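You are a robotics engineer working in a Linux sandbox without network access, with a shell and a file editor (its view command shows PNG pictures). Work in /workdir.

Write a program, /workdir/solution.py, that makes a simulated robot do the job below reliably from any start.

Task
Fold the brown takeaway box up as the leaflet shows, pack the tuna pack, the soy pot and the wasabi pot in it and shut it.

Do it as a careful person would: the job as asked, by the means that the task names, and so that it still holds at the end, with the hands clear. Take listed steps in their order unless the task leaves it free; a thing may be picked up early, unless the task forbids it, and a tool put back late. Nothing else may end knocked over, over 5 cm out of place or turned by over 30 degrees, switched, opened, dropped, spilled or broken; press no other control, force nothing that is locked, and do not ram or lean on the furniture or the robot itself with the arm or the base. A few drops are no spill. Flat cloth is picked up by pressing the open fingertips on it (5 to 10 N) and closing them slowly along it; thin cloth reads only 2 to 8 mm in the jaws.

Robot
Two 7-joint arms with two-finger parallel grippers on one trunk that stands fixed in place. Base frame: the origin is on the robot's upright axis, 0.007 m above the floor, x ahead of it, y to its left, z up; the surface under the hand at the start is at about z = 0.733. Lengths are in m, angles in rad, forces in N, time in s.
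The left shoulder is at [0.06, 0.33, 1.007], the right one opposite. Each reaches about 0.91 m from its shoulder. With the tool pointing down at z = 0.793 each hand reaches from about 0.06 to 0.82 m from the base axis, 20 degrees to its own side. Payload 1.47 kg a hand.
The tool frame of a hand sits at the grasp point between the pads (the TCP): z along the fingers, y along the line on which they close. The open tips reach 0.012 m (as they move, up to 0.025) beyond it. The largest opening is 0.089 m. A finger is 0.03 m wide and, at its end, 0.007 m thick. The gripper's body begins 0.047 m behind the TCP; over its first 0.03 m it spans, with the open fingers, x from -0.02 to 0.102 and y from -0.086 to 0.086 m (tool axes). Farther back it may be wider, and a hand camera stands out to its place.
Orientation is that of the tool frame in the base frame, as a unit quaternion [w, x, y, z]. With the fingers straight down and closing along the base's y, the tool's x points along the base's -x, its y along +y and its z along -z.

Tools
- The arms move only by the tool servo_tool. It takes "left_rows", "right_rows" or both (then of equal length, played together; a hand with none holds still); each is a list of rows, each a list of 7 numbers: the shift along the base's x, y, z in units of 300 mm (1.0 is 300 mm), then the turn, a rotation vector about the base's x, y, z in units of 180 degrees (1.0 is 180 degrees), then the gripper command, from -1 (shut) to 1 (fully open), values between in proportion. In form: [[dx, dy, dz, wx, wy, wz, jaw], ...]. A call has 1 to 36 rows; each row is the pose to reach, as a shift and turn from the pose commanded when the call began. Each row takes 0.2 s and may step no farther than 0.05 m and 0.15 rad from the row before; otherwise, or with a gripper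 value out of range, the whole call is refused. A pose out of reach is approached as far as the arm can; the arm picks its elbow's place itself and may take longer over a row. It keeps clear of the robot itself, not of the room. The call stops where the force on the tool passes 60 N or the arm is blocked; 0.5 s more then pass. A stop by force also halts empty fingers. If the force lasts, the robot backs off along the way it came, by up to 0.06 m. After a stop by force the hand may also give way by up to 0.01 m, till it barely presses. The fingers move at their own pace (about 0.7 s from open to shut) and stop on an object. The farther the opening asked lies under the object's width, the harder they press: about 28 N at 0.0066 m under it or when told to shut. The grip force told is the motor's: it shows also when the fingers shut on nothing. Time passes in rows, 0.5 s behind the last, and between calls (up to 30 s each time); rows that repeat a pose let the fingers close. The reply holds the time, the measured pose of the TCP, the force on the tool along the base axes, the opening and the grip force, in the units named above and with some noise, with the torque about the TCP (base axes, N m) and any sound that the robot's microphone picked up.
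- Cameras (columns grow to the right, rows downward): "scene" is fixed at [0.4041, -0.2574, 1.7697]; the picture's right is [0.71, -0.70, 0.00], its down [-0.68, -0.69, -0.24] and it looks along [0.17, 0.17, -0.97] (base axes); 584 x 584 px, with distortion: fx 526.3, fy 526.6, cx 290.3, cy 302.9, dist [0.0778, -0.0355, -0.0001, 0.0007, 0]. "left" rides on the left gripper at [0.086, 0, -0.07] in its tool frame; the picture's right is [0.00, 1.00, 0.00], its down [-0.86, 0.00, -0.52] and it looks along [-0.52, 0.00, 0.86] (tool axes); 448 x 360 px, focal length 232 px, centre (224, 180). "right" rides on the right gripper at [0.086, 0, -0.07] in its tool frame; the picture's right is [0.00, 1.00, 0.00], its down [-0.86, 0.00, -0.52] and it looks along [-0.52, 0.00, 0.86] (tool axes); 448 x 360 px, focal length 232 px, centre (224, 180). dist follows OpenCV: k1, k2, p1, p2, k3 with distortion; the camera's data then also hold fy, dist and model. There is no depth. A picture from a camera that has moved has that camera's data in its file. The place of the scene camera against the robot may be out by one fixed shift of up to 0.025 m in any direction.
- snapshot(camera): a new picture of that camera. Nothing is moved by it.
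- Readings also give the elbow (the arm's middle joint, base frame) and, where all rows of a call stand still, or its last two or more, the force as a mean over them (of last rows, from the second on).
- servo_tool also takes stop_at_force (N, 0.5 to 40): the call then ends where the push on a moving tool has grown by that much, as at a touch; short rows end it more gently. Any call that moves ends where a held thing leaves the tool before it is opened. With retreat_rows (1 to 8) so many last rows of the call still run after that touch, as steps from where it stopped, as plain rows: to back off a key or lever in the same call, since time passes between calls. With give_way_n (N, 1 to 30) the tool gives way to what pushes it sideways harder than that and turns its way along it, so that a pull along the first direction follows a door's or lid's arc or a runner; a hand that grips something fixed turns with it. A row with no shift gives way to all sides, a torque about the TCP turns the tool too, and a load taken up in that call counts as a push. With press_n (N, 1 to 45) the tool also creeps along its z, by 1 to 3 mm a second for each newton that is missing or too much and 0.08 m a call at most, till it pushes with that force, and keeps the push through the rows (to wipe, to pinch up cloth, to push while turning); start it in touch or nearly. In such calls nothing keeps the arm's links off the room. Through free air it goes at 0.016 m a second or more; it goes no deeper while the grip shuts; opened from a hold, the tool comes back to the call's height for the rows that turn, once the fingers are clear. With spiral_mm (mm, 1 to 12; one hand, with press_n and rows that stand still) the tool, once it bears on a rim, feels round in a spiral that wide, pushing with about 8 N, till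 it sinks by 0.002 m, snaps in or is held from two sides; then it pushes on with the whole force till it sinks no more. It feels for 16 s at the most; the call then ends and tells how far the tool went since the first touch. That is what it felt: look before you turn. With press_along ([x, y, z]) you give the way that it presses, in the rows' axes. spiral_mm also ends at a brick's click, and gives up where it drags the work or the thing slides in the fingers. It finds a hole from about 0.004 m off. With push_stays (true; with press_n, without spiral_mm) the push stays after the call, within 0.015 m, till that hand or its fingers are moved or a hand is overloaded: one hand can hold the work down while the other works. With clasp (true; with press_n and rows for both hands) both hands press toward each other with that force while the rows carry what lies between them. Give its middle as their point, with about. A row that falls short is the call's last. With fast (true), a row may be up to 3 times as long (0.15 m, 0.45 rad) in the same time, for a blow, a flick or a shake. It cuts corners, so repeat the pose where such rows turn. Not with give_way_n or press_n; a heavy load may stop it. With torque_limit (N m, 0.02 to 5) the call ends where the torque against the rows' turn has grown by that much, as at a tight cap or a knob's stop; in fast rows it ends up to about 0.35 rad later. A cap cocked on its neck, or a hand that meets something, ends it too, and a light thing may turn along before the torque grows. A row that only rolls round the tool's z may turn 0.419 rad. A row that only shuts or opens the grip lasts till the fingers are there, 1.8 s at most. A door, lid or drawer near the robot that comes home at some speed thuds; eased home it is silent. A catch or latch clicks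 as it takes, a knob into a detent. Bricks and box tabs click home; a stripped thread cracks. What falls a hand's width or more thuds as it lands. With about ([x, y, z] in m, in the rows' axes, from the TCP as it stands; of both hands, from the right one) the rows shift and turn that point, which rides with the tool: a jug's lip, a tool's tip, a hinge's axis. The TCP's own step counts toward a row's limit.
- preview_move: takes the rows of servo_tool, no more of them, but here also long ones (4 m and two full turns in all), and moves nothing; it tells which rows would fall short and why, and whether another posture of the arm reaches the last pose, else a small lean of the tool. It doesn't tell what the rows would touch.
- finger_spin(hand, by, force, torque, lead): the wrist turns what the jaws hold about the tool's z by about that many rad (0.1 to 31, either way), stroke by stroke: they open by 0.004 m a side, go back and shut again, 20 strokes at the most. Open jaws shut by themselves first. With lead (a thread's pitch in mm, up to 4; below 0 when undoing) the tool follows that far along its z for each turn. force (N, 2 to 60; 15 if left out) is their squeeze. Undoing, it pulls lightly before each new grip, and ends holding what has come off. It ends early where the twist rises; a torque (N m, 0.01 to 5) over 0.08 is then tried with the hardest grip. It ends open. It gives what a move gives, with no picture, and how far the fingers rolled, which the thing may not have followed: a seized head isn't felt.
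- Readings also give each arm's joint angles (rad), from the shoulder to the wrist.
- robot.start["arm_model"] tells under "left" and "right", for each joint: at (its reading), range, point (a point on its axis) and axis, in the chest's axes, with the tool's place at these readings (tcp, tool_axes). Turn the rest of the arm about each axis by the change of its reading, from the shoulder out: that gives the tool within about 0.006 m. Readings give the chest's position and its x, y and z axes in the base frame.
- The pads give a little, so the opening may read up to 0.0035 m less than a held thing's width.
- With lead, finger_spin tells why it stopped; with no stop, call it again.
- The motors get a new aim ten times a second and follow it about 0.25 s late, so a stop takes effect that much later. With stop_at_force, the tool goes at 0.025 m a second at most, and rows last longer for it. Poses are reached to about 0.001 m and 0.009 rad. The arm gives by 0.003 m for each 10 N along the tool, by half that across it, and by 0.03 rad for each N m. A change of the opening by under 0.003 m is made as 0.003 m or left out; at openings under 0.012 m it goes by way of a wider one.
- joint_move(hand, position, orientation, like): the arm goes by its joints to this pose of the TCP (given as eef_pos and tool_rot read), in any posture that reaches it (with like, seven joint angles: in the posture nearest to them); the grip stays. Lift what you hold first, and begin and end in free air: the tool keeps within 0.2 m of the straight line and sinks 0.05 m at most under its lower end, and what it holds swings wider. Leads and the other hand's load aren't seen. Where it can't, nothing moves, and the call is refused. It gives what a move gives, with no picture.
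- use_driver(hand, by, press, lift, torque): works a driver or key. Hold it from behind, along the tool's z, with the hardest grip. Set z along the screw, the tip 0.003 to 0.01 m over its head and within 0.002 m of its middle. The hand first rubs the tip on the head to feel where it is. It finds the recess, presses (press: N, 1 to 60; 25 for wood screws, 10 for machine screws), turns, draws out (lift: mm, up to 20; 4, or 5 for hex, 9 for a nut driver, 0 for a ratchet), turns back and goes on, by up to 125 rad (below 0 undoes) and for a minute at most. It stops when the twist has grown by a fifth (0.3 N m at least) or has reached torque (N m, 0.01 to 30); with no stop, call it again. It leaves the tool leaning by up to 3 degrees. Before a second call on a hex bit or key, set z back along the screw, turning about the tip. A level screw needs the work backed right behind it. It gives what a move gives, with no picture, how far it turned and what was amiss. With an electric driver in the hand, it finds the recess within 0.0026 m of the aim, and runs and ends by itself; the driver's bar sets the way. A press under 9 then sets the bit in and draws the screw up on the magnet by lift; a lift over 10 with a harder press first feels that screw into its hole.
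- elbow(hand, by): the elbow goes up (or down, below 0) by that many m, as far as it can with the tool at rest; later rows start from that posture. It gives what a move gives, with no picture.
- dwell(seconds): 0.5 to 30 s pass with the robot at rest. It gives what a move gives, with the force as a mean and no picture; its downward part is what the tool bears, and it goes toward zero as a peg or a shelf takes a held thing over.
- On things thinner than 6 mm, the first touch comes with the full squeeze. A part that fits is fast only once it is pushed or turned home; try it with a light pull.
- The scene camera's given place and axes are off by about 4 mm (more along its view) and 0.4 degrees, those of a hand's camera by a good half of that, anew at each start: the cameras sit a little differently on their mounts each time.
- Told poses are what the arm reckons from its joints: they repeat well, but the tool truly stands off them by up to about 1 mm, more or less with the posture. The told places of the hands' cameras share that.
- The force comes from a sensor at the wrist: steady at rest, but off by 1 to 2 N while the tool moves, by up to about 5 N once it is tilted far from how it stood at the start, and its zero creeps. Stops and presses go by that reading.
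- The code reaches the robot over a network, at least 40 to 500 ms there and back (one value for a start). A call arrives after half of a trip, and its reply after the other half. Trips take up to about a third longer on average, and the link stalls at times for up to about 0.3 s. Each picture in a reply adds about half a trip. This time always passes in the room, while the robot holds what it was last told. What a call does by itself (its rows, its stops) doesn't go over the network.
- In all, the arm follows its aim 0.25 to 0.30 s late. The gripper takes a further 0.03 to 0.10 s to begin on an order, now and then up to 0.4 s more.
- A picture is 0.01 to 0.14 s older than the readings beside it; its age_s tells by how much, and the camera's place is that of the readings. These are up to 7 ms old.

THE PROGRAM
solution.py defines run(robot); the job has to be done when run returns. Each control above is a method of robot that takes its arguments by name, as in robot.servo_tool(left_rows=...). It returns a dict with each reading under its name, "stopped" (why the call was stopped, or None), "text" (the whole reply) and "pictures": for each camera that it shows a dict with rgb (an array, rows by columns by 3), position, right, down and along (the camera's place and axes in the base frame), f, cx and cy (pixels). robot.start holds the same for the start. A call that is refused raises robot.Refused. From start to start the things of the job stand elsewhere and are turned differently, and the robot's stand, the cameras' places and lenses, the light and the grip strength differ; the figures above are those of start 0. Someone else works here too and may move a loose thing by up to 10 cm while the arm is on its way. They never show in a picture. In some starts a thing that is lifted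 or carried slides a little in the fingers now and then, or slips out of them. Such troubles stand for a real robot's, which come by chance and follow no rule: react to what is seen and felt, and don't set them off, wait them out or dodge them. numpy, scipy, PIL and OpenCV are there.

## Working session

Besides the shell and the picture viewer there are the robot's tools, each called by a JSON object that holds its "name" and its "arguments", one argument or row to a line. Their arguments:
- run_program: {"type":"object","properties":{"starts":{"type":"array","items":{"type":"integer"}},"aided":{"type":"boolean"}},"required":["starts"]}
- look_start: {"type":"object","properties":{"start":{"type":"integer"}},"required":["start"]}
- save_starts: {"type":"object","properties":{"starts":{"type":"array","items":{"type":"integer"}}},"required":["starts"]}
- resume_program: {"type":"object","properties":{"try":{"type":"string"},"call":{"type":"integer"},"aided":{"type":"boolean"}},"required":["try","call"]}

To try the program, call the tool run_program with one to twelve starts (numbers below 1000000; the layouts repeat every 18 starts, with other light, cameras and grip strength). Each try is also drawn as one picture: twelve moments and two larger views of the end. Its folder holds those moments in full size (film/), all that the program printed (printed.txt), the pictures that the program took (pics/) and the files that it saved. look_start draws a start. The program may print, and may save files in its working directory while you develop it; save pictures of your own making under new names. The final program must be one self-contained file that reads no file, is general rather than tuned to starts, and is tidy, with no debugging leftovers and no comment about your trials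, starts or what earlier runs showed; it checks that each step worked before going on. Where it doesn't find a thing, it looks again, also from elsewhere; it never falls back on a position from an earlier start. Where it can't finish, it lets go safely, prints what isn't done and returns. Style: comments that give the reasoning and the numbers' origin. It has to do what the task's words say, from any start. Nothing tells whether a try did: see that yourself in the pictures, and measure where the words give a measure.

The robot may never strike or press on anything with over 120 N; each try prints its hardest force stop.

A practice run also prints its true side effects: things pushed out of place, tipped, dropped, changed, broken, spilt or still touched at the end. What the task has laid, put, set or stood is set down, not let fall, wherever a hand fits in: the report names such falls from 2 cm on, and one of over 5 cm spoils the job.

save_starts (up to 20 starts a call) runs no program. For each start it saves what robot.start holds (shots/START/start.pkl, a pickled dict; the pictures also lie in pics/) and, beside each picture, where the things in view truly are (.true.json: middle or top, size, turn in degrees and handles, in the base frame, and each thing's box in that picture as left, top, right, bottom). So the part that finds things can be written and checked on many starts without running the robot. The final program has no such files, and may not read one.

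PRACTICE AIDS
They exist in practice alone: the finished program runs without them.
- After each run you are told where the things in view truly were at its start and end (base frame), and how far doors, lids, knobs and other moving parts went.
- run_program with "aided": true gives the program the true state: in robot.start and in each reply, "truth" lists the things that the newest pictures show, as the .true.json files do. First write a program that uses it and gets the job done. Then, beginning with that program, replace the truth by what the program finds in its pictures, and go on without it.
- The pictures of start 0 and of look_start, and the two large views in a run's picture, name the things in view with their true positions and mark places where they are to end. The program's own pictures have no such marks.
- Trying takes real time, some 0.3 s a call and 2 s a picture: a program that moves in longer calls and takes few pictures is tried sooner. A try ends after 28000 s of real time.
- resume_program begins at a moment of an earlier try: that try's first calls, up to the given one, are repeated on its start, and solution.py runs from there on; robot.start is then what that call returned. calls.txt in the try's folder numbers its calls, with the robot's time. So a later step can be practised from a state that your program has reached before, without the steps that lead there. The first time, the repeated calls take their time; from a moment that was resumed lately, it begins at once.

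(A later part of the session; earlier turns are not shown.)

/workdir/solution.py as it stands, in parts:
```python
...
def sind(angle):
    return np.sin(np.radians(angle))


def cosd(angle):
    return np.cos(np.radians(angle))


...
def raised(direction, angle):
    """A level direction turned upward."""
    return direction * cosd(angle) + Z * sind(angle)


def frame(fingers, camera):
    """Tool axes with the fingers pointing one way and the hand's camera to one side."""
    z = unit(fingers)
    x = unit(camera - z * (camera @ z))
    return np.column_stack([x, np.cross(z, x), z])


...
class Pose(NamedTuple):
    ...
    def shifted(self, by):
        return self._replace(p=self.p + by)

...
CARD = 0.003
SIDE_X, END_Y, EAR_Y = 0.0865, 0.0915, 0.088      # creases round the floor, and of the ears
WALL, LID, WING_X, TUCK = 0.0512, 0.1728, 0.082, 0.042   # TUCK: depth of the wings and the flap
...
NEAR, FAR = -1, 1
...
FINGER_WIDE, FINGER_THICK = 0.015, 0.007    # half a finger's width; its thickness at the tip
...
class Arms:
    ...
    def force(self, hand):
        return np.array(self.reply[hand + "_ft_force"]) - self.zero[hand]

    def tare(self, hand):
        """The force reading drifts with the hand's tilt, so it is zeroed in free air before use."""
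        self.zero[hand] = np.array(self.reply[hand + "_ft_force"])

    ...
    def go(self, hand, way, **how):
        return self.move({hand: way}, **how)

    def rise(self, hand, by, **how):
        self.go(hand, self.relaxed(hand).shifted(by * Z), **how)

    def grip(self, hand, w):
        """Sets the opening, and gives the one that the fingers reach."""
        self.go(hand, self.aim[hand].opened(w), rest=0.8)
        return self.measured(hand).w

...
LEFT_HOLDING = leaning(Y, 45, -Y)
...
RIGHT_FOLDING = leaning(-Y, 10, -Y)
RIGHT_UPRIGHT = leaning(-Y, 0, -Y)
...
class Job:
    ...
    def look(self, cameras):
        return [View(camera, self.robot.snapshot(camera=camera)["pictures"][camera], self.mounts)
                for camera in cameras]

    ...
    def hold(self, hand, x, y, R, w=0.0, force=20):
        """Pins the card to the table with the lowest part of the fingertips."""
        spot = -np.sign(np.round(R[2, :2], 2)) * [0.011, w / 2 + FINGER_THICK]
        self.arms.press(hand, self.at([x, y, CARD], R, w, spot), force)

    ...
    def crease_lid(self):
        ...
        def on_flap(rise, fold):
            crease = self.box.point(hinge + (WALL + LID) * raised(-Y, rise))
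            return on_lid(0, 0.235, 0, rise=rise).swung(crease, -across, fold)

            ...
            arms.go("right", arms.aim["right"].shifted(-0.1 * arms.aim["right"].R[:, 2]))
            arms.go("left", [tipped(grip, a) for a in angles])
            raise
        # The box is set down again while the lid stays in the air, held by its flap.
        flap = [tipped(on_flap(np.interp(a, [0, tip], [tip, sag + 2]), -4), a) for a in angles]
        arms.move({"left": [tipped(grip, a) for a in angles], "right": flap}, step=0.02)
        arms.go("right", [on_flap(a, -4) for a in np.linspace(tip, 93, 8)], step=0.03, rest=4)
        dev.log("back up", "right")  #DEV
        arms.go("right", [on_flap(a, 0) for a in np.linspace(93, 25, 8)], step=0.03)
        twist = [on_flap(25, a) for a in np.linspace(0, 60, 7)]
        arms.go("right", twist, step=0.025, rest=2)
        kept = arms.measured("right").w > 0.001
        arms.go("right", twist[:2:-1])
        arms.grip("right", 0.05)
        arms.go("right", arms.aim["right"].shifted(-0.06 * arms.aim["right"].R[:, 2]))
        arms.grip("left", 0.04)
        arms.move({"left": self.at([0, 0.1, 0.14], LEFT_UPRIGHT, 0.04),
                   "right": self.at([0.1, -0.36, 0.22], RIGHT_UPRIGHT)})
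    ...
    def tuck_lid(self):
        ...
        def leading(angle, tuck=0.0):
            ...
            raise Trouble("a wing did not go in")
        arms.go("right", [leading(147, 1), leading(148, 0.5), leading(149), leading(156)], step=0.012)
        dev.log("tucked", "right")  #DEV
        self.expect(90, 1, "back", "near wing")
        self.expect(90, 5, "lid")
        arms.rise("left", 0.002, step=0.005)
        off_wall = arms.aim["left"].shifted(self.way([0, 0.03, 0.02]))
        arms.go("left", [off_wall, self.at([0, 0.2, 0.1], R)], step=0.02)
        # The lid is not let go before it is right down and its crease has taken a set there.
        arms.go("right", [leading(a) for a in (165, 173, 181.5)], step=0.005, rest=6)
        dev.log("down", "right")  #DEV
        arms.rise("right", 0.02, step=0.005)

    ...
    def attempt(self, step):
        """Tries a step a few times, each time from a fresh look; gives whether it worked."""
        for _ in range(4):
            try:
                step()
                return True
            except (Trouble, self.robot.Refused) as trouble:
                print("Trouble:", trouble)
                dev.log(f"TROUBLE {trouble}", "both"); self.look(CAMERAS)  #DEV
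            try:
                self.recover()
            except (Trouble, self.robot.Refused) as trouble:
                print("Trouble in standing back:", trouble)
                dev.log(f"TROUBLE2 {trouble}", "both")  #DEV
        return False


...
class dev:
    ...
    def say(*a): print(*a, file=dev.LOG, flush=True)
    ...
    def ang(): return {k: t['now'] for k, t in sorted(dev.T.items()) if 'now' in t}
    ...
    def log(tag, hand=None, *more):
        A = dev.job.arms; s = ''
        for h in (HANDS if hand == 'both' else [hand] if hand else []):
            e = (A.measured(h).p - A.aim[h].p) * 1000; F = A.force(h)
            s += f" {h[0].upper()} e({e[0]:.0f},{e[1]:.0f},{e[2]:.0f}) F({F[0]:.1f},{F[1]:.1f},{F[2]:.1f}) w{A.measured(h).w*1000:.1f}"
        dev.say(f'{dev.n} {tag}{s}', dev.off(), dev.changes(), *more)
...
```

```bash
cd /workdir && ./mk fold_front_ears 065_start127 fold_back_ears && cat >> solution.py <<'EOF'
def fold_back_ears(self):
    A = arms = self.arms; R = RIGHT_FOLDING; side, end = FAR, -1
    arms.go("left", self.at([0, 0.05, 0.1], LEFT_HOLDING, 0.06))
    self.hold("left", 0, 0.048, LEFT_HOLDING, 0.06, 30)
    arms.go("right", self.at([0.13, -0.2, 0.12], RIGHT_FOLDING))
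    half_x, half_y = np.abs(R[:2, :2]) @ [FINGER_WIDE, FINGER_THICK]
    def at(angle):
        x = 0.091 - 0.042 * sind(angle) + half_x * np.clip(2 * cosd(angle), -1, 1)
        y = EAR_Y + 0.042 * cosd(angle) + (half_y + CARD / 2) * np.clip(2 * sind(angle), 0, 1)
        return self.at([side * x, end * y, 0.03], R)
    out = []
    def rep(tag, t=1):
        A.reply = self.robot.dwell(seconds=t); F = A.force('right'); self.look(['right'])
        out.append(f"{dev.ang().get('far back ear'):.0f}:{np.linalg.norm(F[:2]):.2f}")
    A.go('right', [at(-45).shifted(0.06 * Z), at(-45)], rest=1); A.reply = self.robot.dwell(seconds=1); A.tare('right')
    now = [-45]
    def to(a, step=0.006):
        A.go('right', [at(b) for b in np.linspace(now[0], a, 2 + abs(a - now[0]) // 12)], step=step); now[0] = a
    def series(tag, angles):
        for a in angles: to(a); rep(a)
        dev.say(tag, *out); out.clear()
    series('first', (-45, 10, 30, 50, 70, 95, 95, 95, 88, 75, 60, 30))
    series('second', (60, 75, 95, 88, 75, 60, 30))
    for _ in range(12): to(95, 0.012); to(40, 0.012)
    series('flexed', (30, 60, 75, 95, 88, 75, 60, 30))
    to(95); A.reply = self.robot.dwell(seconds=30); A.reply = self.robot.dwell(seconds=30)
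    series('held', (95, 88, 75, 60, 30))
    series('more', (110, 110, 110, 95, 88, 75, 60, 30))
Job.fold_back_ears = fold_back_ears
EOF
```

```text
/workdir/runs/065_start127 call 118
```

{"name": "resume_program", "arguments": {
  "try": "065_start127",
  "call": 118,
  "aided": true
}}

```text
start 127: the program ran to its end; ended at 459 s after 156 calls; force stops 0; side effects: takeaway is still touched; picture: runs/067_start127/film.png
truly, at the start (base frame, m): brown takeaway box middle [0.523, -0.13, 0.746], turned 177.0 degrees; tuna pack middle [0.501, 0.191, 0.758], turned 39.0 degrees; brown takeaway box inside top [0.523, -0.132, 0.747], turned 177.0 degrees; soy pot middle [0.457, 0.244, 0.759], turned 39.0 degrees; wasabi pot middle [0.412, 0.3, 0.759], turned 39.0 degrees; grinder nut middle [0.415, 0.442, 0.911], turned -87.0 degrees; grinder head middle [0.415, 0.442, 0.88], turned -87.0 degrees; order tray middle [0.457, 0.244, 0.748], turned 39.0 degrees; brown takeaway box right side middle [0.411, -0.125, 0.746], turned to 0.0 degrees (shut 90.0, open 0.0); grinder barrel middle [0.415, 0.442, 0.816], turned -87.0 degrees; brown takeaway box right front ear middle [0.417, -0.007, 0.746], turned to -0.0 degrees (shut 90.0, open 0.0); brown takeaway box right back ear middle [0.406, -0.241, 0.746], turned to 0.1 degrees (shut 90.0, open 0.0); brown takeaway box front wall middle [0.529, -0.013, 0.746], turned to 0.1 degrees (shut 90.0, open 0.0); brown takeaway box inner wall middle [0.532, 0.044, 0.746], turned to 0.0 degrees (shut 90.0, open 0.0); grinder foot middle [0.415, 0.442, 0.828], turned -87.0 degrees; brown takeaway box wall top middle [0.531, 0.016, 0.746], turned to 0.0 degrees (shut 90.0, open 0.0)
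truly, at the end (base frame, m): brown takeaway box middle [0.469, -0.148, 0.746], turned 179.0 degrees; tuna pack middle [0.501, 0.191, 0.758], turned 39.0 degrees; brown takeaway box inside top [0.469, -0.15, 0.747], turned 179.0 degrees; soy pot middle [0.457, 0.244, 0.759], turned 39.0 degrees; wasabi pot middle [0.412, 0.3, 0.759], turned 39.0 degrees; brown takeaway box left back ear middle [0.534, -0.249, 0.776], turned to 65.7 degrees (shut 90.0, open 0.0); brown takeaway box front wall middle [0.471, -0.031, 0.746], turned to 0.2 degrees (shut 90.0, open 0.0); brown takeaway box wall top middle [0.471, -0.002, 0.746], turned to -0.0 degrees (shut 90.0, open 0.0); brown takeaway box back wall middle [0.468, -0.266, 0.747], turned to 1.4 degrees (shut 90.0, open 0.0); brown takeaway box right side middle [0.377, -0.147, 0.771], turned to 76.6 degrees (shut 90.0, open 0.0); brown takeaway box left lid wing middle [0.569, -0.382, 0.747], turned to 1.3 degrees (shut 90.0, open 0.0); brown takeaway box left side middle [0.561, -0.149, 0.771], turned to 79.1 degrees (shut 90.0, open 0.0); brown takeaway box right front ear middle [0.369, -0.032, 0.769], turned to -19.3 degrees (shut 90.0, open 0.0); brown takeaway box left front ear middle [0.572, -0.034, 0.769], turned to -19.7 degrees (shut 90.0, open 0.0); brown takeaway box inner wall middle [0.471, 0.026, 0.746], turned to -0.0 degrees (shut 90.0, open 0.0); brown takeaway box lid middle [0.467, -0.378, 0.747], turned to -1.7 degrees (shut 90.0, open 0.0)
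truly, parts that move: brown takeaway box right side turns from 90 (shut) to 0 (open) degrees: 0 at the start, 0 to 152.6 on the way, 76.6 at the end; brown takeaway box right front ear turns from 90 (shut) to 0 (open) degrees: -0 at the start, -51.6 to 0.1 on the way, -19.3 at the end; brown takeaway box right back ear turns from 90 (shut) to 0 (open) degrees: 0.1 at the start, -51.6 to 0.2 on the way, -19.5 at the end; brown takeaway box front wall turns from 90 (shut) to 0 (open) degrees: 0.1 at the start, -0 to 3.2 on the way, 0.2 at the end; brown takeaway box inner wall turns from 90 (shut) to 0 (open) degrees: 0 at the start, 0 to 0 on the way, -0 at the end; brown takeaway box wall top turns from 90 (shut) to 0 (open) degrees: 0 at the start, 0 to 0 on the way, -0 at the end; brown takeaway box back wall turns from 90 (shut) to 0 (open) degrees: 0 at the start, 0 to 19 on the way, 1.4 at the end; brown takeaway box lid turns from 90 (shut) to 0 (open) degrees: -0 at the start, -1.7 to -0 on the way, -1.7 at the end
The box is folded, packed and shut.
```

```bash
cd /workdir && ./L fold_back "" 250 | head -40
```

```text
runs/067_start127
== fold_back_ears call 118 t 202
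first -20:0.10 18:0.67 30:0.72 51:0.92 73:0.72 101:0.81 101:0.61 101:0.71 94:0.67 80:0.22 65:0.54 58:0.36
second 64:0.32 80:0.45 100:0.50 93:0.58 80:0.50 65:0.45 58:0.28
flexed 58:0.50 65:0.61 81:0.32 99:1.04 93:0.20 81:0.30 66:0.40 58:0.14
held 99:0.57 92:0.41 80:0.22 66:0.36 58:0.32
more 113:0.51 113:0.67 113:0.58 100:0.36 93:0.32 80:0.10 66:0.14 66:0.22
== fold_front_ears call 274 t 458
```

```bash
cd /workdir && N=064 ./L crease_lid "wing twist\|tuck\|down\|lid creased\|check_lid" 170 | cut -c1-150 | head -75; ./mk end 065_start127 check_lid && cat >> solution.py <<'EOF'
def check_lid(self):
    A = self.arms
    def rep(tag):
        self.look(['scene']); a = dev.ang(); dev.say(tag, A.reply['t'], *[f'{k}={a.get(k)}' for k in ('back', 'lid', 'near wing', 'far wing', 'flap')], np.round(A.force('right'), 2))
    rep('start')
    A.go('right', self.at([0, 0.03, 0.15], RIGHT_UPRIGHT), rest=1); A.reply = self.robot.dwell(seconds=3); A.tare('right'); rep('above')
    for z in (0.08, 0.07, 0.06, 0.0535, 0.056, 0.06, 0.065, 0.07, 0.075, 0.08, 0.085, 0.09, 0.1):
        A.go('right', self.at([0, 0.03, z], RIGHT_UPRIGHT), step=0.004); rep(f'{z}'); A.reply = self.robot.dwell(seconds=4); rep(f'   {z}')
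Job.check_lid = check_lid
EOF
```

```text
runs/064_start10
253 wing twist R e(-0,2,-2) F(0.0,2.4,-0.7) w3.0 box(-1.4,15.0,54.4,0.5,tilt 34) fw=59
259 wing twist R e(-0,2,-1) F(0.6,3.4,-2.1) w3.0 box(-2.4,14.9,55.4,0.5,tilt 35) fw=30 lid=-3 nw=103
273 lid creased box(-1.2,-0.0,-0.5,0.5) fla=30 lid=-2
== tuck_lid call 349 t 690
366 tuck R e(-3,-2,-1) F(-5.2,-1.2,0.3) w69.2 box(0.8,2.1,-0.5,0.5) bac=90 lid=52 nw=98
367 tucked R e(-1,-0,0) F(0.2,0.0,0.6) w68.4 box(0.8,2.1,-0.5,0.5) lid=64 nw=88
371 down R e(-0,-0,-0) F(-0.4,1.2,0.6) w68.0 box(-0.2,5.1,-0.5,0.5) lid=91
== check_lid call 372 t 743
runs/064_start15
252 wing twist R e(-0,2,-1) F(-1.0,3.2,-1.1) w3.2 box(0.5,15.5,56.2,0.2,tilt 35) fw=59
258 wing twist R e(-0,1,-1) F(0.1,3.0,-1.4) w3.2 box(-0.5,15.5,56.2,0.2,tilt 35) fw=30 nw=103
272 lid creased box(0.6,-0.4,0.4,0.2) fla=30 lid=-2
== tuck_lid call 348 t 725
365 tuck R e(-2,-1,-2) F(-4.6,-1.7,-0.9) w68.7 box(1.0,1.1,0.4,0.5) bac=91 lid=52 nw=97
366 tucked R e(0,-0,0) F(0.8,-0.5,0.1) w68.0 box(2.0,1.1,0.4,0.5) lid=65 nw=88
370 down R e(1,0,-0) F(0.6,0.9,0.0) w68.0 box(0.9,4.1,0.4,-0.5) lid=91
== check_lid call 371 t 780
runs/064_start16
253 wing twist R e(-1,2,-1) F(-0.3,3.8,-0.5) w3.2 box(-0.2,13.6,55.2,0.4,tilt 35) fw=59
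259 wing twist R e(0,1,-1) F(0.7,3.4,-1.8) w3.2 box(-0.2,13.6,55.2,0.4,tilt 35) fw=30 lid=-2 nw=104
273 lid creased box(-0.1,-1.4,0.2,0.4) fla=30 lid=-2 top=92
== tuck_lid call 349 t 755
366 tuck R e(-3,-1,-1) F(-7.1,-1.6,-1.5) w68.8 box(0.1,0.7,0.2,0.6) bac=91 lid=52 nw=101
367 tucked R e(0,-0,1) F(0.1,-0.5,1.8) w67.8 box(0.1,0.7,0.2,0.6) lid=64 nw=88
371 down R e(0,-0,0) F(0.3,0.6,1.2) w67.8 box(0.1,0.7,0.2,0.6) lid=91
== check_lid call 372 t 812
runs/064_start17
253 wing twist R e(-1,2,-0) F(-1.3,2.1,-2.0) w3.2 box(0.4,14.3,54.8,0.1,tilt 35) fw=60
259 wing twist R e(0,1,-0) F(-0.2,2.8,-2.3) w3.2 box(-0.6,15.3,54.8,0.1,tilt 35) fw=30 lid=-3 nw=103
273 lid creased box(0.4,0.3,-0.2,0.1) fla=30 lid=-2 top=89
== tuck_lid call 349 t 775
366 tuck R e(-3,-1,-1) F(-6.5,-0.4,-0.1) w69.3 box(-0.0,0.9,-0.2,-0.0) bac=90 lid=52 nw=103
367 tucked R e(-0,-0,1) F(-0.3,0.0,1.0) w68.0 box(-0.0,0.9,-0.2,-0.0) lid=64 nw=88
371 down R e(0,-0,-0) F(-0.4,1.7,1.3) w68.0 box(-0.0,1.9,-0.2,-0.0) lid=91
== check_lid call 372 t 833
runs/064_start21
252 wing twist R e(-0,2,-1) F(-0.9,4.6,-2.2) w3.2 box(0.5,15.6,53.5,-0.4,tilt 35) fw=59
258 wing twist R e(0,2,-1) F(-0.1,3.8,-2.7) w3.2 box(0.5,15.6,54.5,-0.4,tilt 35) fw=30 lid=-3 nw=103
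272 lid creased box(0.4,1.6,0.5,-0.4) fla=30 lid=-2 top=88
== tuck_lid call 357 t 743
374 tuck R e(-3,-2,-2) F(-4.9,-1.7,-1.6) w69.3 box(1.1,0.7,0.5,-0.1) bac=91 lid=52 nw=97
375 tucked R e(-1,-0,0) F(1.1,-0.6,0.1) w68.4 box(1.1,0.7,0.5,-0.1) lid=65 nw=88
379 down R e(-0,-0,0) F(0.8,0.9,-0.2) w67.9 box(1.1,1.7,0.5,-0.1) lid=91
== check_lid call 380 t 798
runs/064_start25
255 wing twist R e(-0,2,-1) F(0.1,3.2,-1.9) w3.3 box(0.2,15.3,55.3,0.3,tilt 35) fw=59
261 wing twist R e(-0,2,-1) F(0.8,3.9,-2.4) w3.3 box(-0.8,14.3,55.3,0.3,tilt 35) fw=30 nw=103
275 lid creased box(0.3,0.3,-0.6,0.3) fla=30 lid=-2
== tuck_lid call 351 t 689
368 tuck R e(-0,-0,0) F(-4.5,-0.3,0.1) w69.6 box(-1.8,2.3,-0.6,0.2) bac=90 lid=46 nw=104
369 tucked R e(1,-0,1) F(0.3,0.0,1.2) w68.3 box(-1.8,2.3,-0.6,0.2) lid=64 nw=88
373 down R e(1,-0,0) F(-0.5,0.9,0.5) w68.0 box(-1.8,2.3,-0.6,0.2) lid=91
== check_lid call 374 t 743
runs/064_start35
256 wing twist R e(-0,2,-1) F(-0.3,3.4,-2.2) w3.1 box(0.0,14.4,54.5,0.5,tilt 35) fw=59
262 wing twist R e(-0,1,-0) F(0.7,3.8,-3.6) w3.1 box(-2.0,14.4,55.5,0.5,tilt 35) fw=30 lid=-3 nw=103
276 lid creased box(0.2,-0.5,-0.3,0.5) fla=30 lid=-2
== tuck_lid call 352 t 753
369 tuck R e(-3,-2,-2) F(-6.4,-0.4,1.0) w69.2 box(-1.0,-0.2,0.7,-0.2) bac=91 lid=52 nw=104
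370 tucked R e(0,-1,0) F(0.8,0.9,2.1) w68.0 box(-1.0,-0.2,-0.3,-0.2) lid=64 nw=88
374 down R e(0,-0,0) F(-0.1,1.6,1.6) w68.0 box(-1.1,0.8,-0.3,-0.2) lid=91
== check_lid call 375 t 811
runs/064_start4
260 wing twist R e(-1,2,-1) F(-0.8,4.2,-1.8) w3.3 box(-0.7,14.3,55.9,0.3,tilt 35) fw=59
266 wing twist R e(-1,1,-1) F(0.3,3.5,-2.3) w3.3 box(-1.7,14.3,55.9,0.3,tilt 35) fw=30 nw=103
280 lid creased box(-0.6,0.3,-0.0,0.3) fla=29 lid=-2
== tuck_lid call 356 t 713
373 tuck R e(-2,-2,-2) F(-6.0,-1.2,-0.4) w69.3 box(-1.0,-1.0,-0.0,-0.5) bac=91 lid=52 nw=103
374 tucked R e(0,-1,-0) F(0.1,-0.5,1.0) w68.3 box(-1.0,-1.0,-0.0,0.5) lid=65 nw=88
378 down R e(1,-0,-1) F(-0.7,0.7,0.2) w68.0 box(-1.1,0.0,-0.0,-0.5) lid=92
== check_lid call 379 t 767
/workdir/runs/065_start127 call 371
```

{"name": "resume_program", "arguments": {
  "try": "065_start127",
  "call": 371,
  "aided": true
}}

```text
start 127: the program ran to its end; ended at 798 s after 56 calls; force stops 0; side effects: takeaway lid is still touched; picture: runs/068_start127/film.png
truly, at the start (base frame, m): brown takeaway box middle [0.523, -0.13, 0.746], turned 177.0 degrees; tuna pack middle [0.501, 0.191, 0.758], turned 39.0 degrees; brown takeaway box inside top [0.523, -0.132, 0.747], turned 177.0 degrees; soy pot middle [0.457, 0.244, 0.759], turned 39.0 degrees; wasabi pot middle [0.412, 0.3, 0.759], turned 39.0 degrees; grinder nut middle [0.415, 0.442, 0.911], turned -87.0 degrees; grinder head middle [0.415, 0.442, 0.88], turned -87.0 degrees; order tray middle [0.457, 0.244, 0.748], turned 39.0 degrees; brown takeaway box right side middle [0.411, -0.125, 0.746], turned to 0.0 degrees (shut 90.0, open 0.0); grinder barrel middle [0.415, 0.442, 0.816], turned -87.0 degrees; brown takeaway box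 right front ear middle [0.417, -0.007, 0.746], turned to -0.0 degrees (shut 90.0, open 0.0); brown takeaway box right back ear middle [0.406, -0.241, 0.746], turned to 0.1 degrees (shut 90.0, open 0.0); brown takeaway box front wall middle [0.529, -0.013, 0.746], turned to 0.1 degrees (shut 90.0, open 0.0); brown takeaway box inner wall middle [0.532, 0.044, 0.746], turned to 0.0 degrees (shut 90.0, open 0.0); grinder foot middle [0.415, 0.442, 0.828], turned -87.0 degrees; brown takeaway box wall top middle [0.531, 0.016, 0.746], turned to 0.0 degrees (shut 90.0, open 0.0)
truly, at the end (base frame, m): brown takeaway box middle [0.468, -0.137, 0.746], turned -180.0 degrees; tuna pack middle [0.434, -0.143, 0.757], turned 90.0 degrees; brown takeaway box inside top [0.468, -0.139, 0.747], turned -180.0 degrees; brown takeaway box lid flap middle [0.467, -0.065, 0.832], turned to 97.6 degrees (shut 90.0, open 0.0); brown takeaway box lid middle [0.468, -0.151, 0.825], turned to 75.6 degrees (shut 90.0, open 0.0); brown takeaway box wall top middle [0.467, -0.049, 0.797], turned to 94.4 degrees (shut 90.0, open 0.0); brown takeaway box right lid wing middle [0.385, -0.141, 0.807], turned to 87.8 degrees (shut 90.0, open 0.0); brown takeaway box left lid wing middle [0.547, -0.141, 0.807], turned to 96.1 degrees (shut 90.0, open 0.0); brown takeaway box inner wall middle [0.467, -0.053, 0.771], turned to 84.8 degrees (shut 90.0, open 0.0); brown takeaway box front wall middle [0.467, -0.046, 0.772], turned to 89.5 degrees (shut 90.0, open 0.0); brown takeaway box right front ear middle [0.41, -0.049, 0.772], turned to 89.6 degrees (shut 90.0, open 0.0); brown takeaway box left front ear middle [0.525, -0.049, 0.772], turned to 89.6 degrees (shut 90.0, open 0.0); brown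 takeaway box right side middle [0.381, -0.137, 0.772], turned to 89.7 degrees (shut 90.0, open 0.0); brown takeaway box left side middle [0.554, -0.137, 0.772], turned to 89.7 degrees (shut 90.0, open 0.0); brown takeaway box back wall middle [0.468, -0.231, 0.772], turned to 85.7 degrees (shut 90.0, open 0.0); brown takeaway box right back ear middle [0.41, -0.226, 0.772], turned to 89.6 degrees (shut 90.0, open 0.0)
truly, parts that move: brown takeaway box right side turns from 90 (shut) to 0 (open) degrees: 0 at the start, 0 to 90.2 on the way, 89.7 at the end; brown takeaway box right front ear turns from 90 (shut) to 0 (open) degrees: -0 at the start, -0 to 100.2 on the way, 89.6 at the end; brown takeaway box right back ear turns from 90 (shut) to 0 (open) degrees: 0.1 at the start, 0.1 to 158.7 on the way, 89.6 at the end; brown takeaway box front wall turns from 90 (shut) to 0 (open) degrees: 0.1 at the start, 0.1 to 91.4 on the way, 89.5 at the end; brown takeaway box inner wall turns from 90 (shut) to 0 (open) degrees: 0 at the start, 0 to 108.9 on the way, 84.8 at the end; brown takeaway box wall top turns from 90 (shut) to 0 (open) degrees: 0 at the start, 0 to 97.8 on the way, 94.4 at the end; brown takeaway box back wall turns from 90 (shut) to 0 (open) degrees: 2.1 at the start, 2 to 90.5 on the way, 85.7 at the end; brown takeaway box left back ear turns from 90 (shut) to 0 (open) degrees: 81.1 at the start, 81 to 158.1 on the way, 91.9 at the end
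The box is folded, packed and shut.
```

```bash
cd /workdir && ./L check_lid "" 250 | head -40
```

```text
runs/068_start127
== check_lid call 371 t 712
start 712.0 back=87.0 lid=84.4 near wing=87.8 far wing=None flap=97.6 [-0.1  0.6 -0.7]
above 718.3 back=87.0 lid=74.5 near wing=87.8 far wing=96.3 flap=97.6 [0. 0. 0.]
0.08 722.6 back=87.0 lid=82.6 near wing=87.8 far wing=96.1 flap=97.6 [0.3 0.2 0.1]
   0.08 727.3 back=87.0 lid=82.5 near wing=87.8 far wing=96.1 flap=97.6 [0.4 0.1 0.6]
0.07 728.7 back=87.0 lid=86.1 near wing=87.9 far wing=96.1 flap=97.6 [0.4 0.4 0.8]
   0.07 733.4 back=87.0 lid=86.0 near wing=87.9 far wing=96.1 flap=97.6 [ 0.5 -0.1  0.5]
0.06 734.7 back=87.4 lid=90.1 near wing=87.9 far wing=96.1 flap=97.6 [0.8 0.7 0.9]
   0.06 739.4 back=87.4 lid=90.0 near wing=87.9 far wing=96.1 flap=97.6 [0.5 0.  0.3]
0.0535 740.5 back=87.7 lid=92.2 near wing=87.9 far wing=96.1 flap=97.6 [0.8 0.4 0.9]
   0.0535 745.1 back=87.7 lid=92.2 near wing=87.9 far wing=96.1 flap=97.6 [0.7 0.3 0.8]
0.056 746.1 back=87.5 lid=91.7 near wing=87.9 far wing=96.1 flap=97.6 [0.3 0.1 0.3]
   0.056 750.8 back=87.5 lid=91.6 near wing=87.9 far wing=96.1 flap=97.6 [0.7 0.1 0.4]
0.06 751.9 back=87.4 lid=89.8 near wing=87.9 far wing=96.1 flap=97.6 [0.3 0.  0.7]
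   0.06 756.5 back=87.5 lid=89.8 near wing=87.9 far wing=96.1 flap=97.6 [0.6 0.  0.6]
0.065 757.7 back=87.2 lid=88.1 near wing=87.9 far wing=96.1 flap=97.6 [0.9 0.3 0.3]
   0.065 762.4 back=87.2 lid=88.2 near wing=87.9 far wing=96.1 flap=97.6 [0.7 0.3 0.4]
0.07 763.6 back=87.0 lid=86.2 near wing=87.9 far wing=96.1 flap=97.6 [ 0.3  0.2 -0.1]
   0.07 768.3 back=87.0 lid=86.2 near wing=87.9 far wing=96.1 flap=97.6 [0.5 0.  0.1]
0.075 769.4 back=86.8 lid=84.2 near wing=87.8 far wing=96.1 flap=97.6 [ 0.5 -0.1 -0.3]
   0.075 774.1 back=86.8 lid=84.2 near wing=87.8 far wing=96.1 flap=97.6 [0.8 0.1 0. ]
0.08 775.2 back=86.6 lid=82.5 near wing=87.8 far wing=96.1 flap=97.6 [0.5 0.3 0.1]
   0.08 779.9 back=86.6 lid=82.6 near wing=87.8 far wing=96.1 flap=97.6 [0.3 0.4 0.3]
0.085 781.0 back=86.6 lid=80.6 near wing=87.8 far wing=96.1 flap=97.6 [0.6 0.4 0. ]
   0.085 785.7 back=86.6 lid=80.7 near wing=87.8 far wing=96.1 flap=97.6 [0.8 0.2 0.2]
0.09 786.8 back=86.6 lid=78.9 near wing=87.8 far wing=96.1 flap=97.6 [ 0.4  0.4 -0.2]
   0.09 791.5 back=86.6 lid=79.0 near wing=87.8 far wing=96.1 flap=97.6 [0.4 0.4 0.1]
0.1 792.8 back=86.6 lid=76.1 near wing=87.8 far wing=96.1 flap=97.6 [ 0.6  0.3 -0.6]
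   0.1 797.5 back=86.6 lid=75.6 near wing=87.8 far wing=96.1 flap=97.6 [ 0.6  0.4 -0.1]
== end call 427 t 797
```

```bash
cd /workdir; ./mk fold_wing_and_flap 065_start127 crease_lid && python3 - <<'EOF'
s=open('solution.py').read()
a='''        arms.go("right", [on_flap(a, 0) for a in np.linspace(93, 25, 8)], step=0.03)
'''
b='''        def two(b, T, fold=None):
            crease = hinge + WALL * raised(-Y, b) + LID * raised(-Y, T)
            along = raised(-Y, min(T, 90) if fold is None else T + fold)
            return self.at(crease + 0.011 * along, frame(-along, X), 0)
        arms.tare("right")
        for way in ([(90, 100), (90, 112), (90, 122)], [(75, 122), (60, 122), (45, 122)], [(30, 122), (15, 122), (0, 122)], [(0, 128)]):
            arms.go("right", [two(*q) for q in way], step=0.01, rest=1); self.look(['scene', 'left']); dev.log(f"two {way[-1]}", "both")
        arms.go("right", two(0, 128), rest=4); dev.log("held", "right")
        arms.go("right", [two(np.interp(T, [15, 128], [15, 0]), T) for T in np.linspace(128, 15, 12)], step=0.02, rest=1); self.look(['scene']); dev.log("flat", "right")
        self.robot.dwell(seconds=30)
        arms.go("right", [two(np.interp(T, [15, 90], [15, 45]), T) for T in np.linspace(15, 90, 8)], step=0.02, rest=1); self.look(['scene']); dev.log("up", "right")
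        arms.grip("right", 0.085); arms.rise("right", 0.08, rest=2); self.look(['scene', 'right']); dev.log("free", "right", dev.ang())
        return
'''
assert a in s
open('solution.py','w').write(s.replace(a,b+a))
EOF
```

```text
/workdir/runs/065_start127 call 246
```

{"name": "resume_program", "arguments": {
  "try": "065_start127",
  "call": 246,
  "aided": true
}}

```text
start 127: the program ran to its end; ended at 553 s after 72 calls; force stops 0; side effects: none; picture: runs/069_start127/film.png
truly, at the start (base frame, m): brown takeaway box middle [0.523, -0.13, 0.746], turned 177.0 degrees; tuna pack middle [0.501, 0.191, 0.758], turned 39.0 degrees; brown takeaway box inside top [0.523, -0.132, 0.747], turned 177.0 degrees; soy pot middle [0.457, 0.244, 0.759], turned 39.0 degrees; wasabi pot middle [0.412, 0.3, 0.759], turned 39.0 degrees; grinder nut middle [0.415, 0.442, 0.911], turned -87.0 degrees; grinder head middle [0.415, 0.442, 0.88], turned -87.0 degrees; order tray middle [0.457, 0.244, 0.748], turned 39.0 degrees; brown takeaway box right side middle [0.411, -0.125, 0.746], turned to 0.0 degrees (shut 90.0, open 0.0); grinder barrel middle [0.415, 0.442, 0.816], turned -87.0 degrees; brown takeaway box right front ear middle [0.417, -0.007, 0.746], turned to -0.0 degrees (shut 90.0, open 0.0); brown takeaway box right back ear middle [0.406, -0.241, 0.746], turned to 0.1 degrees (shut 90.0, open 0.0); brown takeaway box front wall middle [0.529, -0.013, 0.746], turned to 0.1 degrees (shut 90.0, open 0.0); brown takeaway box inner wall middle [0.532, 0.044, 0.746], turned to 0.0 degrees (shut 90.0, open 0.0); grinder foot middle [0.415, 0.442, 0.828], turned -87.0 degrees; brown takeaway box wall top middle [0.531, 0.016,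 0.746], turned to 0.0 degrees (shut 90.0, open 0.0)
truly, at the end (base frame, m): brown takeaway box middle [0.466, -0.145, 0.746], turned -180.0 degrees; tuna pack middle [0.501, 0.194, 0.758], turned 39.0 degrees; brown takeaway box inside top [0.466, -0.146, 0.747], turned -180.0 degrees; soy pot middle [0.457, 0.247, 0.759], turned 39.0 degrees; wasabi pot middle [0.412, 0.303, 0.759], turned 39.0 degrees; brown takeaway box lid flap middle [0.466, -0.409, 0.919], turned to -10.5 degrees (shut 90.0, open 0.0); brown takeaway box right lid wing middle [0.372, -0.325, 0.855], turned to 51.7 degrees (shut 90.0, open 0.0); brown takeaway box lid middle [0.466, -0.334, 0.842], turned to 8.6 degrees (shut 90.0, open 0.0); brown takeaway box left lid wing middle [0.566, -0.329, 0.851], turned to 29.8 degrees (shut 90.0, open 0.0); brown takeaway box wall top middle [0.466, -0.056, 0.797], turned to 88.9 degrees (shut 90.0, open 0.0); brown takeaway box front wall middle [0.466, -0.053, 0.772], turned to 89.4 degrees (shut 90.0, open 0.0); brown takeaway box inner wall middle [0.466, -0.06, 0.772], turned to 90.2 degrees (shut 90.0, open 0.0); brown takeaway box left front ear middle [0.523, -0.056, 0.772], turned to 89.6 degrees (shut 90.0, open 0.0); brown takeaway box right back ear middle [0.408, -0.232, 0.772], turned to 92.6 degrees (shut 90.0, open 0.0); brown takeaway box back wall middle [0.466, -0.256, 0.762], turned to 39.0 degrees (shut 90.0, open 0.0); brown takeaway box left back ear middle [0.524, -0.232, 0.772], turned to 92.1 degrees (shut 90.0, open 0.0)
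truly, parts that move: brown takeaway box right side turns from 90 (shut) to 0 (open) degrees: 0 at the start, 0 to 90.2 on the way, 89.7 at the end; brown takeaway box right front ear turns from 90 (shut) to 0 (open) degrees: -0 at the start, -0 to 100.2 on the way, 89.6 at the end; brown takeaway box right back ear turns from 90 (shut) to 0 (open) degrees: 0.1 at the start, 0.1 to 158.7 on the way, 92.6 at the end; brown takeaway box front wall turns from 90 (shut) to 0 (open) degrees: 0.1 at the start, 0.1 to 91.4 on the way, 89.4 at the end; brown takeaway box inner wall turns from 90 (shut) to 0 (open) degrees: 0 at the start, 0 to 108.9 on the way, 90.2 at the end; brown takeaway box wall top turns from 90 (shut) to 0 (open) degrees: 0 at the start, 0 to 97.8 on the way, 88.9 at the end; brown takeaway box back wall turns from 90 (shut) to 0 (open) degrees: 2.1 at the start, 2 to 90.6 on the way, 39 at the end; brown takeaway box left back ear turns from 90 (shut) to 0 (open) degrees: 81.1 at the start, 81 to 158.1 on the way, 92.1 at the end
Trouble: right hand out of reach, approached as far as the arm can: row 10 (row 10: the arm would meet the other arm; short by 0.006 m and 0.0 rad)
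Trouble in standing back: stopped in row 11 (left hand): the arm was blocked (hand on the other arm); the commanded pose is now the measured one
Trouble: stopped in row 1 (left hand): the arm was blocked (hand on the other arm); the commanded pose is now the measured oneleft hand out of reach, approached as far as the arm can: row 1 (row 1: the arm would meet the other arm; short by 0.022 m and 0.052 rad)
Trouble in standing back: right hand out of reach, approached as far as the arm can: row 1 (row 1: the arm would meet the other arm; short by 0.011 m and 0.0 rad)
Trouble: left hand out of reach, approached as far as the arm can: row 1 (row 1: the arm would meet the other arm; short by 0.035 m and 0.07 rad)
Trouble: the jaws did not close on the far wing
Not done: folding the back wall, the wings and the flap; packing the tuna pack; packing the soy pot; packing the wasabi pot; shutting the lid
```

```bash
cd /workdir && ./L crease_lid "" 450 | head -40
```

```text
runs/069_start127
== crease_lid call 246 t 428
252 wing twist R e(-0,2,-1) F(0.1,2.3,-1.7) w3.2 box(0.8,14.6,54.3,-0.1,tilt 35) bac=2 fbe=92 ffe=90 fs=89 fw=59 fro=90 inn=90 lid=-2 nbe=93 nfe=90 ns=89 top=91
258 wing twist R e(0,2,-1) F(0.6,3.5,-2.1) w3.2 box(-0.2,13.6,55.3,-0.1,tilt 35) fw=30 nw=103
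265 back up R e(-0,-0,0) F(-1.3,-1.4,-0.9) w3.2 box(0.7,-1.3,3.5,-0.1,tilt 2) fla=-6 lid=8 nw=52
   ! 266 ['right hand out of reach, approached as far as the arm can: row 10 (row 10: the arm would meet the other arm; short by 0.006 m and 0.0 rad)']
{'left': [0.524, 0.557, 0.258, 1.861, -0.192, 0.749, 0.894], 'right': [0.119, -0.115, 0.291, 2.117, 0.033, 1.134, 0.387]}
266 TROUBLE right hand out of reach, approached as far as the arm can: row 10 (row 10: the arm would meet the other arm; short by 0.006 m and 0.0 rad) L e(1,1,1) F(1.9,2.5,2.7) w9.7 R e(0,0,0) F(-0.6,-1.2,1.3) w3.2 box(0.8,-0.3,2.5,-0.1,tilt 1) fla=-29 lid=27
   ! 273 ['the left wrist leant on something, up to 9 N', 'stopped in row 11 (left hand): the arm was blocked (hand on the other arm); the commanded pose is now the measured one']
273 TROUBLE2 stopped in row 11 (left hand): the arm was blocked (hand on the other arm); the commanded pose is now the measured one L e(0,0,0) F(1.7,0.9,0.3) w24.4 R e(0,0,0) F(0.5,0.4,2.0) w17.6 box(0.0,160.0,0.5,-0.1) bac=91 fla=-10 lid=9
   ! 274 ['left hand out of reach, approached as far as the arm can: row 1 (row 1: the arm would meet the other arm; short by 0.022 m and 0.052 rad)', 'stopped in row 1 (left hand): the arm was blocked (hand on the other arm); the commanded pose is now the measured one']
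{'left': [0.166, 0.469, 0.737, 1.616, -0.311, 1.368, 0.988], 'right': [0.11, -0.187, 0.255, 1.984, 0.112, 1.267, 0.319]}
274 TROUBLE stopped in row 1 (left hand): the arm was blocked (hand on the other arm); the commanded pose is now the measured oneleft hand out of reach, approached as far as the arm can: row 1 (row 1: the arm would meet the other arm; short by 0.022 m and 0.052 rad) L e(0,0,0) F(0.4,0.6,0.5) w29.3 R e(0,0,0) F(1.1,0.3,1.7) w17.6 box(0.0,160.0,0.5,-0.1) 
   ! 279 ['right hand out of reach, approached as far as the arm can: row 1 (row 1: the arm would meet the other arm; short by 0.011 m and 0.0 rad)']
{'left': [0.175, 0.471, 0.733, 1.578, -0.307, 1.41, 0.984], 'right': [0.106, -0.19, 0.248, 1.963, 0.119, 1.283, 0.314]}
279 TROUBLE2 right hand out of reach, approached as far as the arm can: row 1 (row 1: the arm would meet the other arm; short by 0.011 m and 0.0 rad) L e(-1,3,-5) F(-0.4,3.3,-6.2) w29.3 R e(0,0,0) F(1.3,-1.7,8.0) w17.6 box(0.0,160.0,0.5,-0.1) bac=37
   ! 280 ['left hand out of reach, approached as far as the arm can: row 1 (row 1: the arm would meet the other arm; short by 0.035 m and 0.07 rad)']
{'left': [0.176, 0.471, 0.733, 1.576, -0.307, 1.412, 0.986], 'right': [0.106, -0.192, 0.248, 1.965, 0.12, 1.281, 0.311]}
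280 TROUBLE left hand out of reach, approached as far as the arm can: row 1 (row 1: the arm would meet the other arm; short by 0.035 m and 0.07 rad) L e(0,0,0) F(-0.3,2.8,-6.8) w33.2 R e(0,-0,0) F(1.2,-1.3,8.5) w18.1 box(0.0,160.0,0.5,-0.1) 
   ! 285 ['the left wrist leant on something, up to 4 N']
290  LOC (0.461,0.017,-0.1) box(0.4,-0.6,0.5,0.1) q0.39
298  LOC (0.465,-0.144,-0.1) box(0.4,-1.0,0.5,0.1) q0.54
307 TROUBLE the jaws did not close on the far wing L e(1,0,0) F(0.4,0.2,0.5) w9.7 R e(0,1,0) F(1.9,0.9,1.0) w70.0 box(1.3,-0.0,0.5,0.1) bac=39
318  LOC (0.466,-0.144,0.3) box(-0.2,-1.2,0.5,-0.3) q0.58
== failed call 318 t 552
```

```bash
cd /workdir && python3 - <<'EOF'
s=open('solution.py').read()
a='[(90, 100), (90, 112), (90, 122)], [(75, 122), (60, 122), (45, 122)], [(30, 122), (15, 122), (0, 122)], [(0, 128)]'
b='[(90, 100), (90, 108)], [(75, 112), (60, 115), (45, 115)], [(30, 115), (15, 115), (0, 115)], [(0, 128)]'
assert a in s
s=s.replace(a,b).replace('for _ in range(4):\n            try:','for _ in range(1):\n            try:')
open('solution.py','w').write(s)
EOF
```

```text
(no output)
```

{"name": "resume_program", "arguments": {
  "try": "065_start127",
  "call": 246,
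  "aided": true
}}

```text
start 127: the program ran to its end; ended at 549 s after 41 calls; force stops 0; side effects: takeaway front is still touched; takeaway inner is still touched; picture: runs/070_start127/film.png
truly, at the start (base frame, m): brown takeaway box middle [0.523, -0.13, 0.746], turned 177.0 degrees; tuna pack middle [0.501, 0.191, 0.758], turned 39.0 degrees; brown takeaway box inside top [0.523, -0.132, 0.747], turned 177.0 degrees; soy pot middle [0.457, 0.244, 0.759], turned 39.0 degrees; wasabi pot middle [0.412, 0.3, 0.759], turned 39.0 degrees; grinder nut middle [0.415, 0.442, 0.911], turned -87.0 degrees; grinder head middle [0.415, 0.442, 0.88], turned -87.0 degrees; order tray middle [0.457, 0.244, 0.748], turned 39.0 degrees; brown takeaway box right side middle [0.411, -0.125, 0.746], turned to 0.0 degrees (shut 90.0, open 0.0); grinder barrel middle [0.415, 0.442, 0.816], turned -87.0 degrees; brown takeaway box right front ear middle [0.417, -0.007, 0.746], turned to -0.0 degrees (shut 90.0, open 0.0); brown takeaway box right back ear middle [0.406, -0.241, 0.746], turned to 0.1 degrees (shut 90.0, open 0.0); brown takeaway box front wall middle [0.529, -0.013, 0.746], turned to 0.1 degrees (shut 90.0, open 0.0); brown takeaway box inner wall middle [0.532, 0.044, 0.746], turned to 0.0 degrees (shut 90.0, open 0.0); grinder foot middle [0.415, 0.442, 0.828], turned -87.0 degrees; brown takeaway box wall top middle [0.531, 0.016, 0.746], turned to 0.0 degrees (shut 90.0, open 0.0)
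truly, at the end (base frame, m): brown takeaway box middle [0.462, -0.146, 0.746], turned -180.0 degrees; tuna pack middle [0.501, 0.191, 0.758], turned 39.0 degrees; brown takeaway box inside top [0.462, -0.147, 0.748], turned -180.0 degrees; soy pot middle [0.457, 0.244, 0.759], turned 39.0 degrees; wasabi pot middle [0.412, 0.3, 0.759], turned 39.0 degrees; brown takeaway box inner wall middle [0.462, -0.06, 0.772], turned to 89.9 degrees (shut 90.0, open 0.0); brown takeaway box front wall middle [0.462, -0.054, 0.772], turned to 89.5 degrees (shut 90.0, open 0.0); brown takeaway box wall top middle [0.462, -0.057, 0.797], turned to 90.6 degrees (shut 90.0, open 0.0); brown takeaway box left front ear middle [0.519, -0.057, 0.772], turned to 89.6 degrees (shut 90.0, open 0.0); brown takeaway box left side middle [0.549, -0.145, 0.772], turned to 89.4 degrees (shut 90.0, open 0.0); brown takeaway box right side middle [0.375, -0.146, 0.772], turned to 89.4 degrees (shut 90.0, open 0.0); brown takeaway box left back ear middle [0.521, -0.232, 0.772], turned to 92.3 degrees (shut 90.0, open 0.0); brown takeaway box right back ear middle [0.404, -0.233, 0.772], turned to 92.8 degrees (shut 90.0, open 0.0); brown takeaway box back wall middle [0.463, -0.262, 0.754], turned to 17.0 degrees (shut 90.0, open 0.0); brown takeaway box lid flap middle [0.464, -0.425, 0.896], turned to -7.1 degrees (shut 90.0, open 0.0); brown takeaway box lid middle [0.463, -0.347, 0.822], turned to 27.8 degrees (shut 90.0, open 0.0)
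truly, parts that move: brown takeaway box right side turns from 90 (shut) to 0 (open) degrees: 0 at the start, 0 to 89.4 on the way, 89.4 at the end; brown takeaway box right front ear turns from 90 (shut) to 0 (open) degrees: -0 at the start, -0 to -0 on the way, -0 at the end; brown takeaway box right back ear turns from 90 (shut) to 0 (open) degrees: 0.1 at the start, 0.1 to 93 on the way, 92.8 at the end; brown takeaway box front wall turns from 90 (shut) to 0 (open) degrees: 0.1 at the start, 0.1 to 90.5 on the way, 89.5 at the end; brown takeaway box inner wall turns from 90 (shut) to 0 (open) degrees: 0 at the start, 0 to 89.9 on the way, 89.9 at the end; brown takeaway box wall top turns from 90 (shut) to 0 (open) degrees: 0 at the start, 0 to 91.7 on the way, 90.6 at the end; brown takeaway box left front ear turns from 90 (shut) to 0 (open) degrees: 89.6 at the start, 89.6 to 90 on the way, 89.6 at the end; brown takeaway box back wall turns from 90 (shut) to 0 (open) degrees: 2.1 at the start, 2.1 to 90.6 on the way, 17 at the end
The box is folded, packed and shut.
```

```bash
cd /workdir && ./L crease_lid "" 450 | tail -n +5 | head -40
```

```text
265 back up R e(0,-0,0) F(-1.5,-1.4,-1.1) w3.2 box(1.7,-1.3,3.5,-0.1,tilt 2) bac=85 fla=-6 lid=8 nw=52
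268 two (90, 108) L e(1,0,1) F(0.6,2.7,2.8) w9.7 R e(-0,-0,0) F(0.3,-0.9,0.8) w2.8 box(0.7,-1.3,3.5,-0.1,tilt 2) bac=91 fla=-17 lid=15
271 two (45, 115) L e(1,0,1) F(1.2,0.0,2.5) w9.7 R e(-0,0,3) F(0.0,1.0,4.8) w3.2 box(1.7,-0.3,0.5,-0.1) fla=-23 lid=58
274 two (0, 115) L e(1,0,1) F(1.4,0.5,2.7) w9.7 R e(0,0,3) F(-0.5,1.1,4.7) w3.2 box(1.7,-0.3,0.5,0.9) fla=-25 lid=106
277 two (0, 128) L e(1,-0,1) F(0.5,-0.2,2.8) w9.7 R e(-0,0,2) F(-0.2,1.2,4.0) w3.2 box(0.7,-1.3,0.5,-0.1) fla=-38 lid=120
278 held R e(-0,0,1) F(0.1,0.9,4.1) w2.8 box(0.7,-1.3,0.5,-0.1) 
280 flat R e(-1,2,-1) F(2.4,4.7,0.8) w2.8 box(0.7,-3.3,2.5,-0.1,tilt 1) fla=-2 lid=8
283 up R e(-0,-0,0) F(0.8,1.3,0.4) w2.8 box(0.7,-1.3,2.5,-0.1,tilt 1) fla=-0 lid=45
287 free R e(0,-0,0) F(0.9,1.4,1.4) w84.8 box(0.8,-0.3,0.5,-0.1) bac=17 fla=-7 lid=28 {'back': 17.0, 'far back ear': 92.3, 'far front ear': 89.6, 'far side': 89.4, 'far wing': 29.8, 'flap': -7.1, 'front': 89.5, 'inner': 89.9, 'lid': 27.8, 'near back ear': 92.8, 'near side': 89.4, 'near wing': 51.8, 'top': 90.6}
== fold_wing_and_flap call 287 t 548
```

```bash
cd /workdir; cat > x_hold.py <<'EOF'
s=open('solution.py').read()
a='''        # The lid is not let go before it is right down'''
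b='''        def rep(tag):
            self.look(['scene', 'right']); a = dev.ang(); dev.say(tag, arms.reply['t'], *[f'{k}={a.get(k)}' for k in ('back', 'lid', 'near wing', 'far wing', 'flap')])
        for T in (162, 168, 173, 177):
            arms.go("right", [leading(156), leading(T)], step=0.005, rest=5); rep(f'at {T}')
            arms.go("right", leading(152), step=0.005); rep('   off'); arms.reply = self.robot.dwell(seconds=10); rep('   later')
'''
assert a in s
open('solution.py','w').write(s.replace(a,b+a))
EOF
./mk check_lid 065_start108 tuck_lid && python3 x_hold.py
```

```text
/workdir/runs/065_start108 call 348
```

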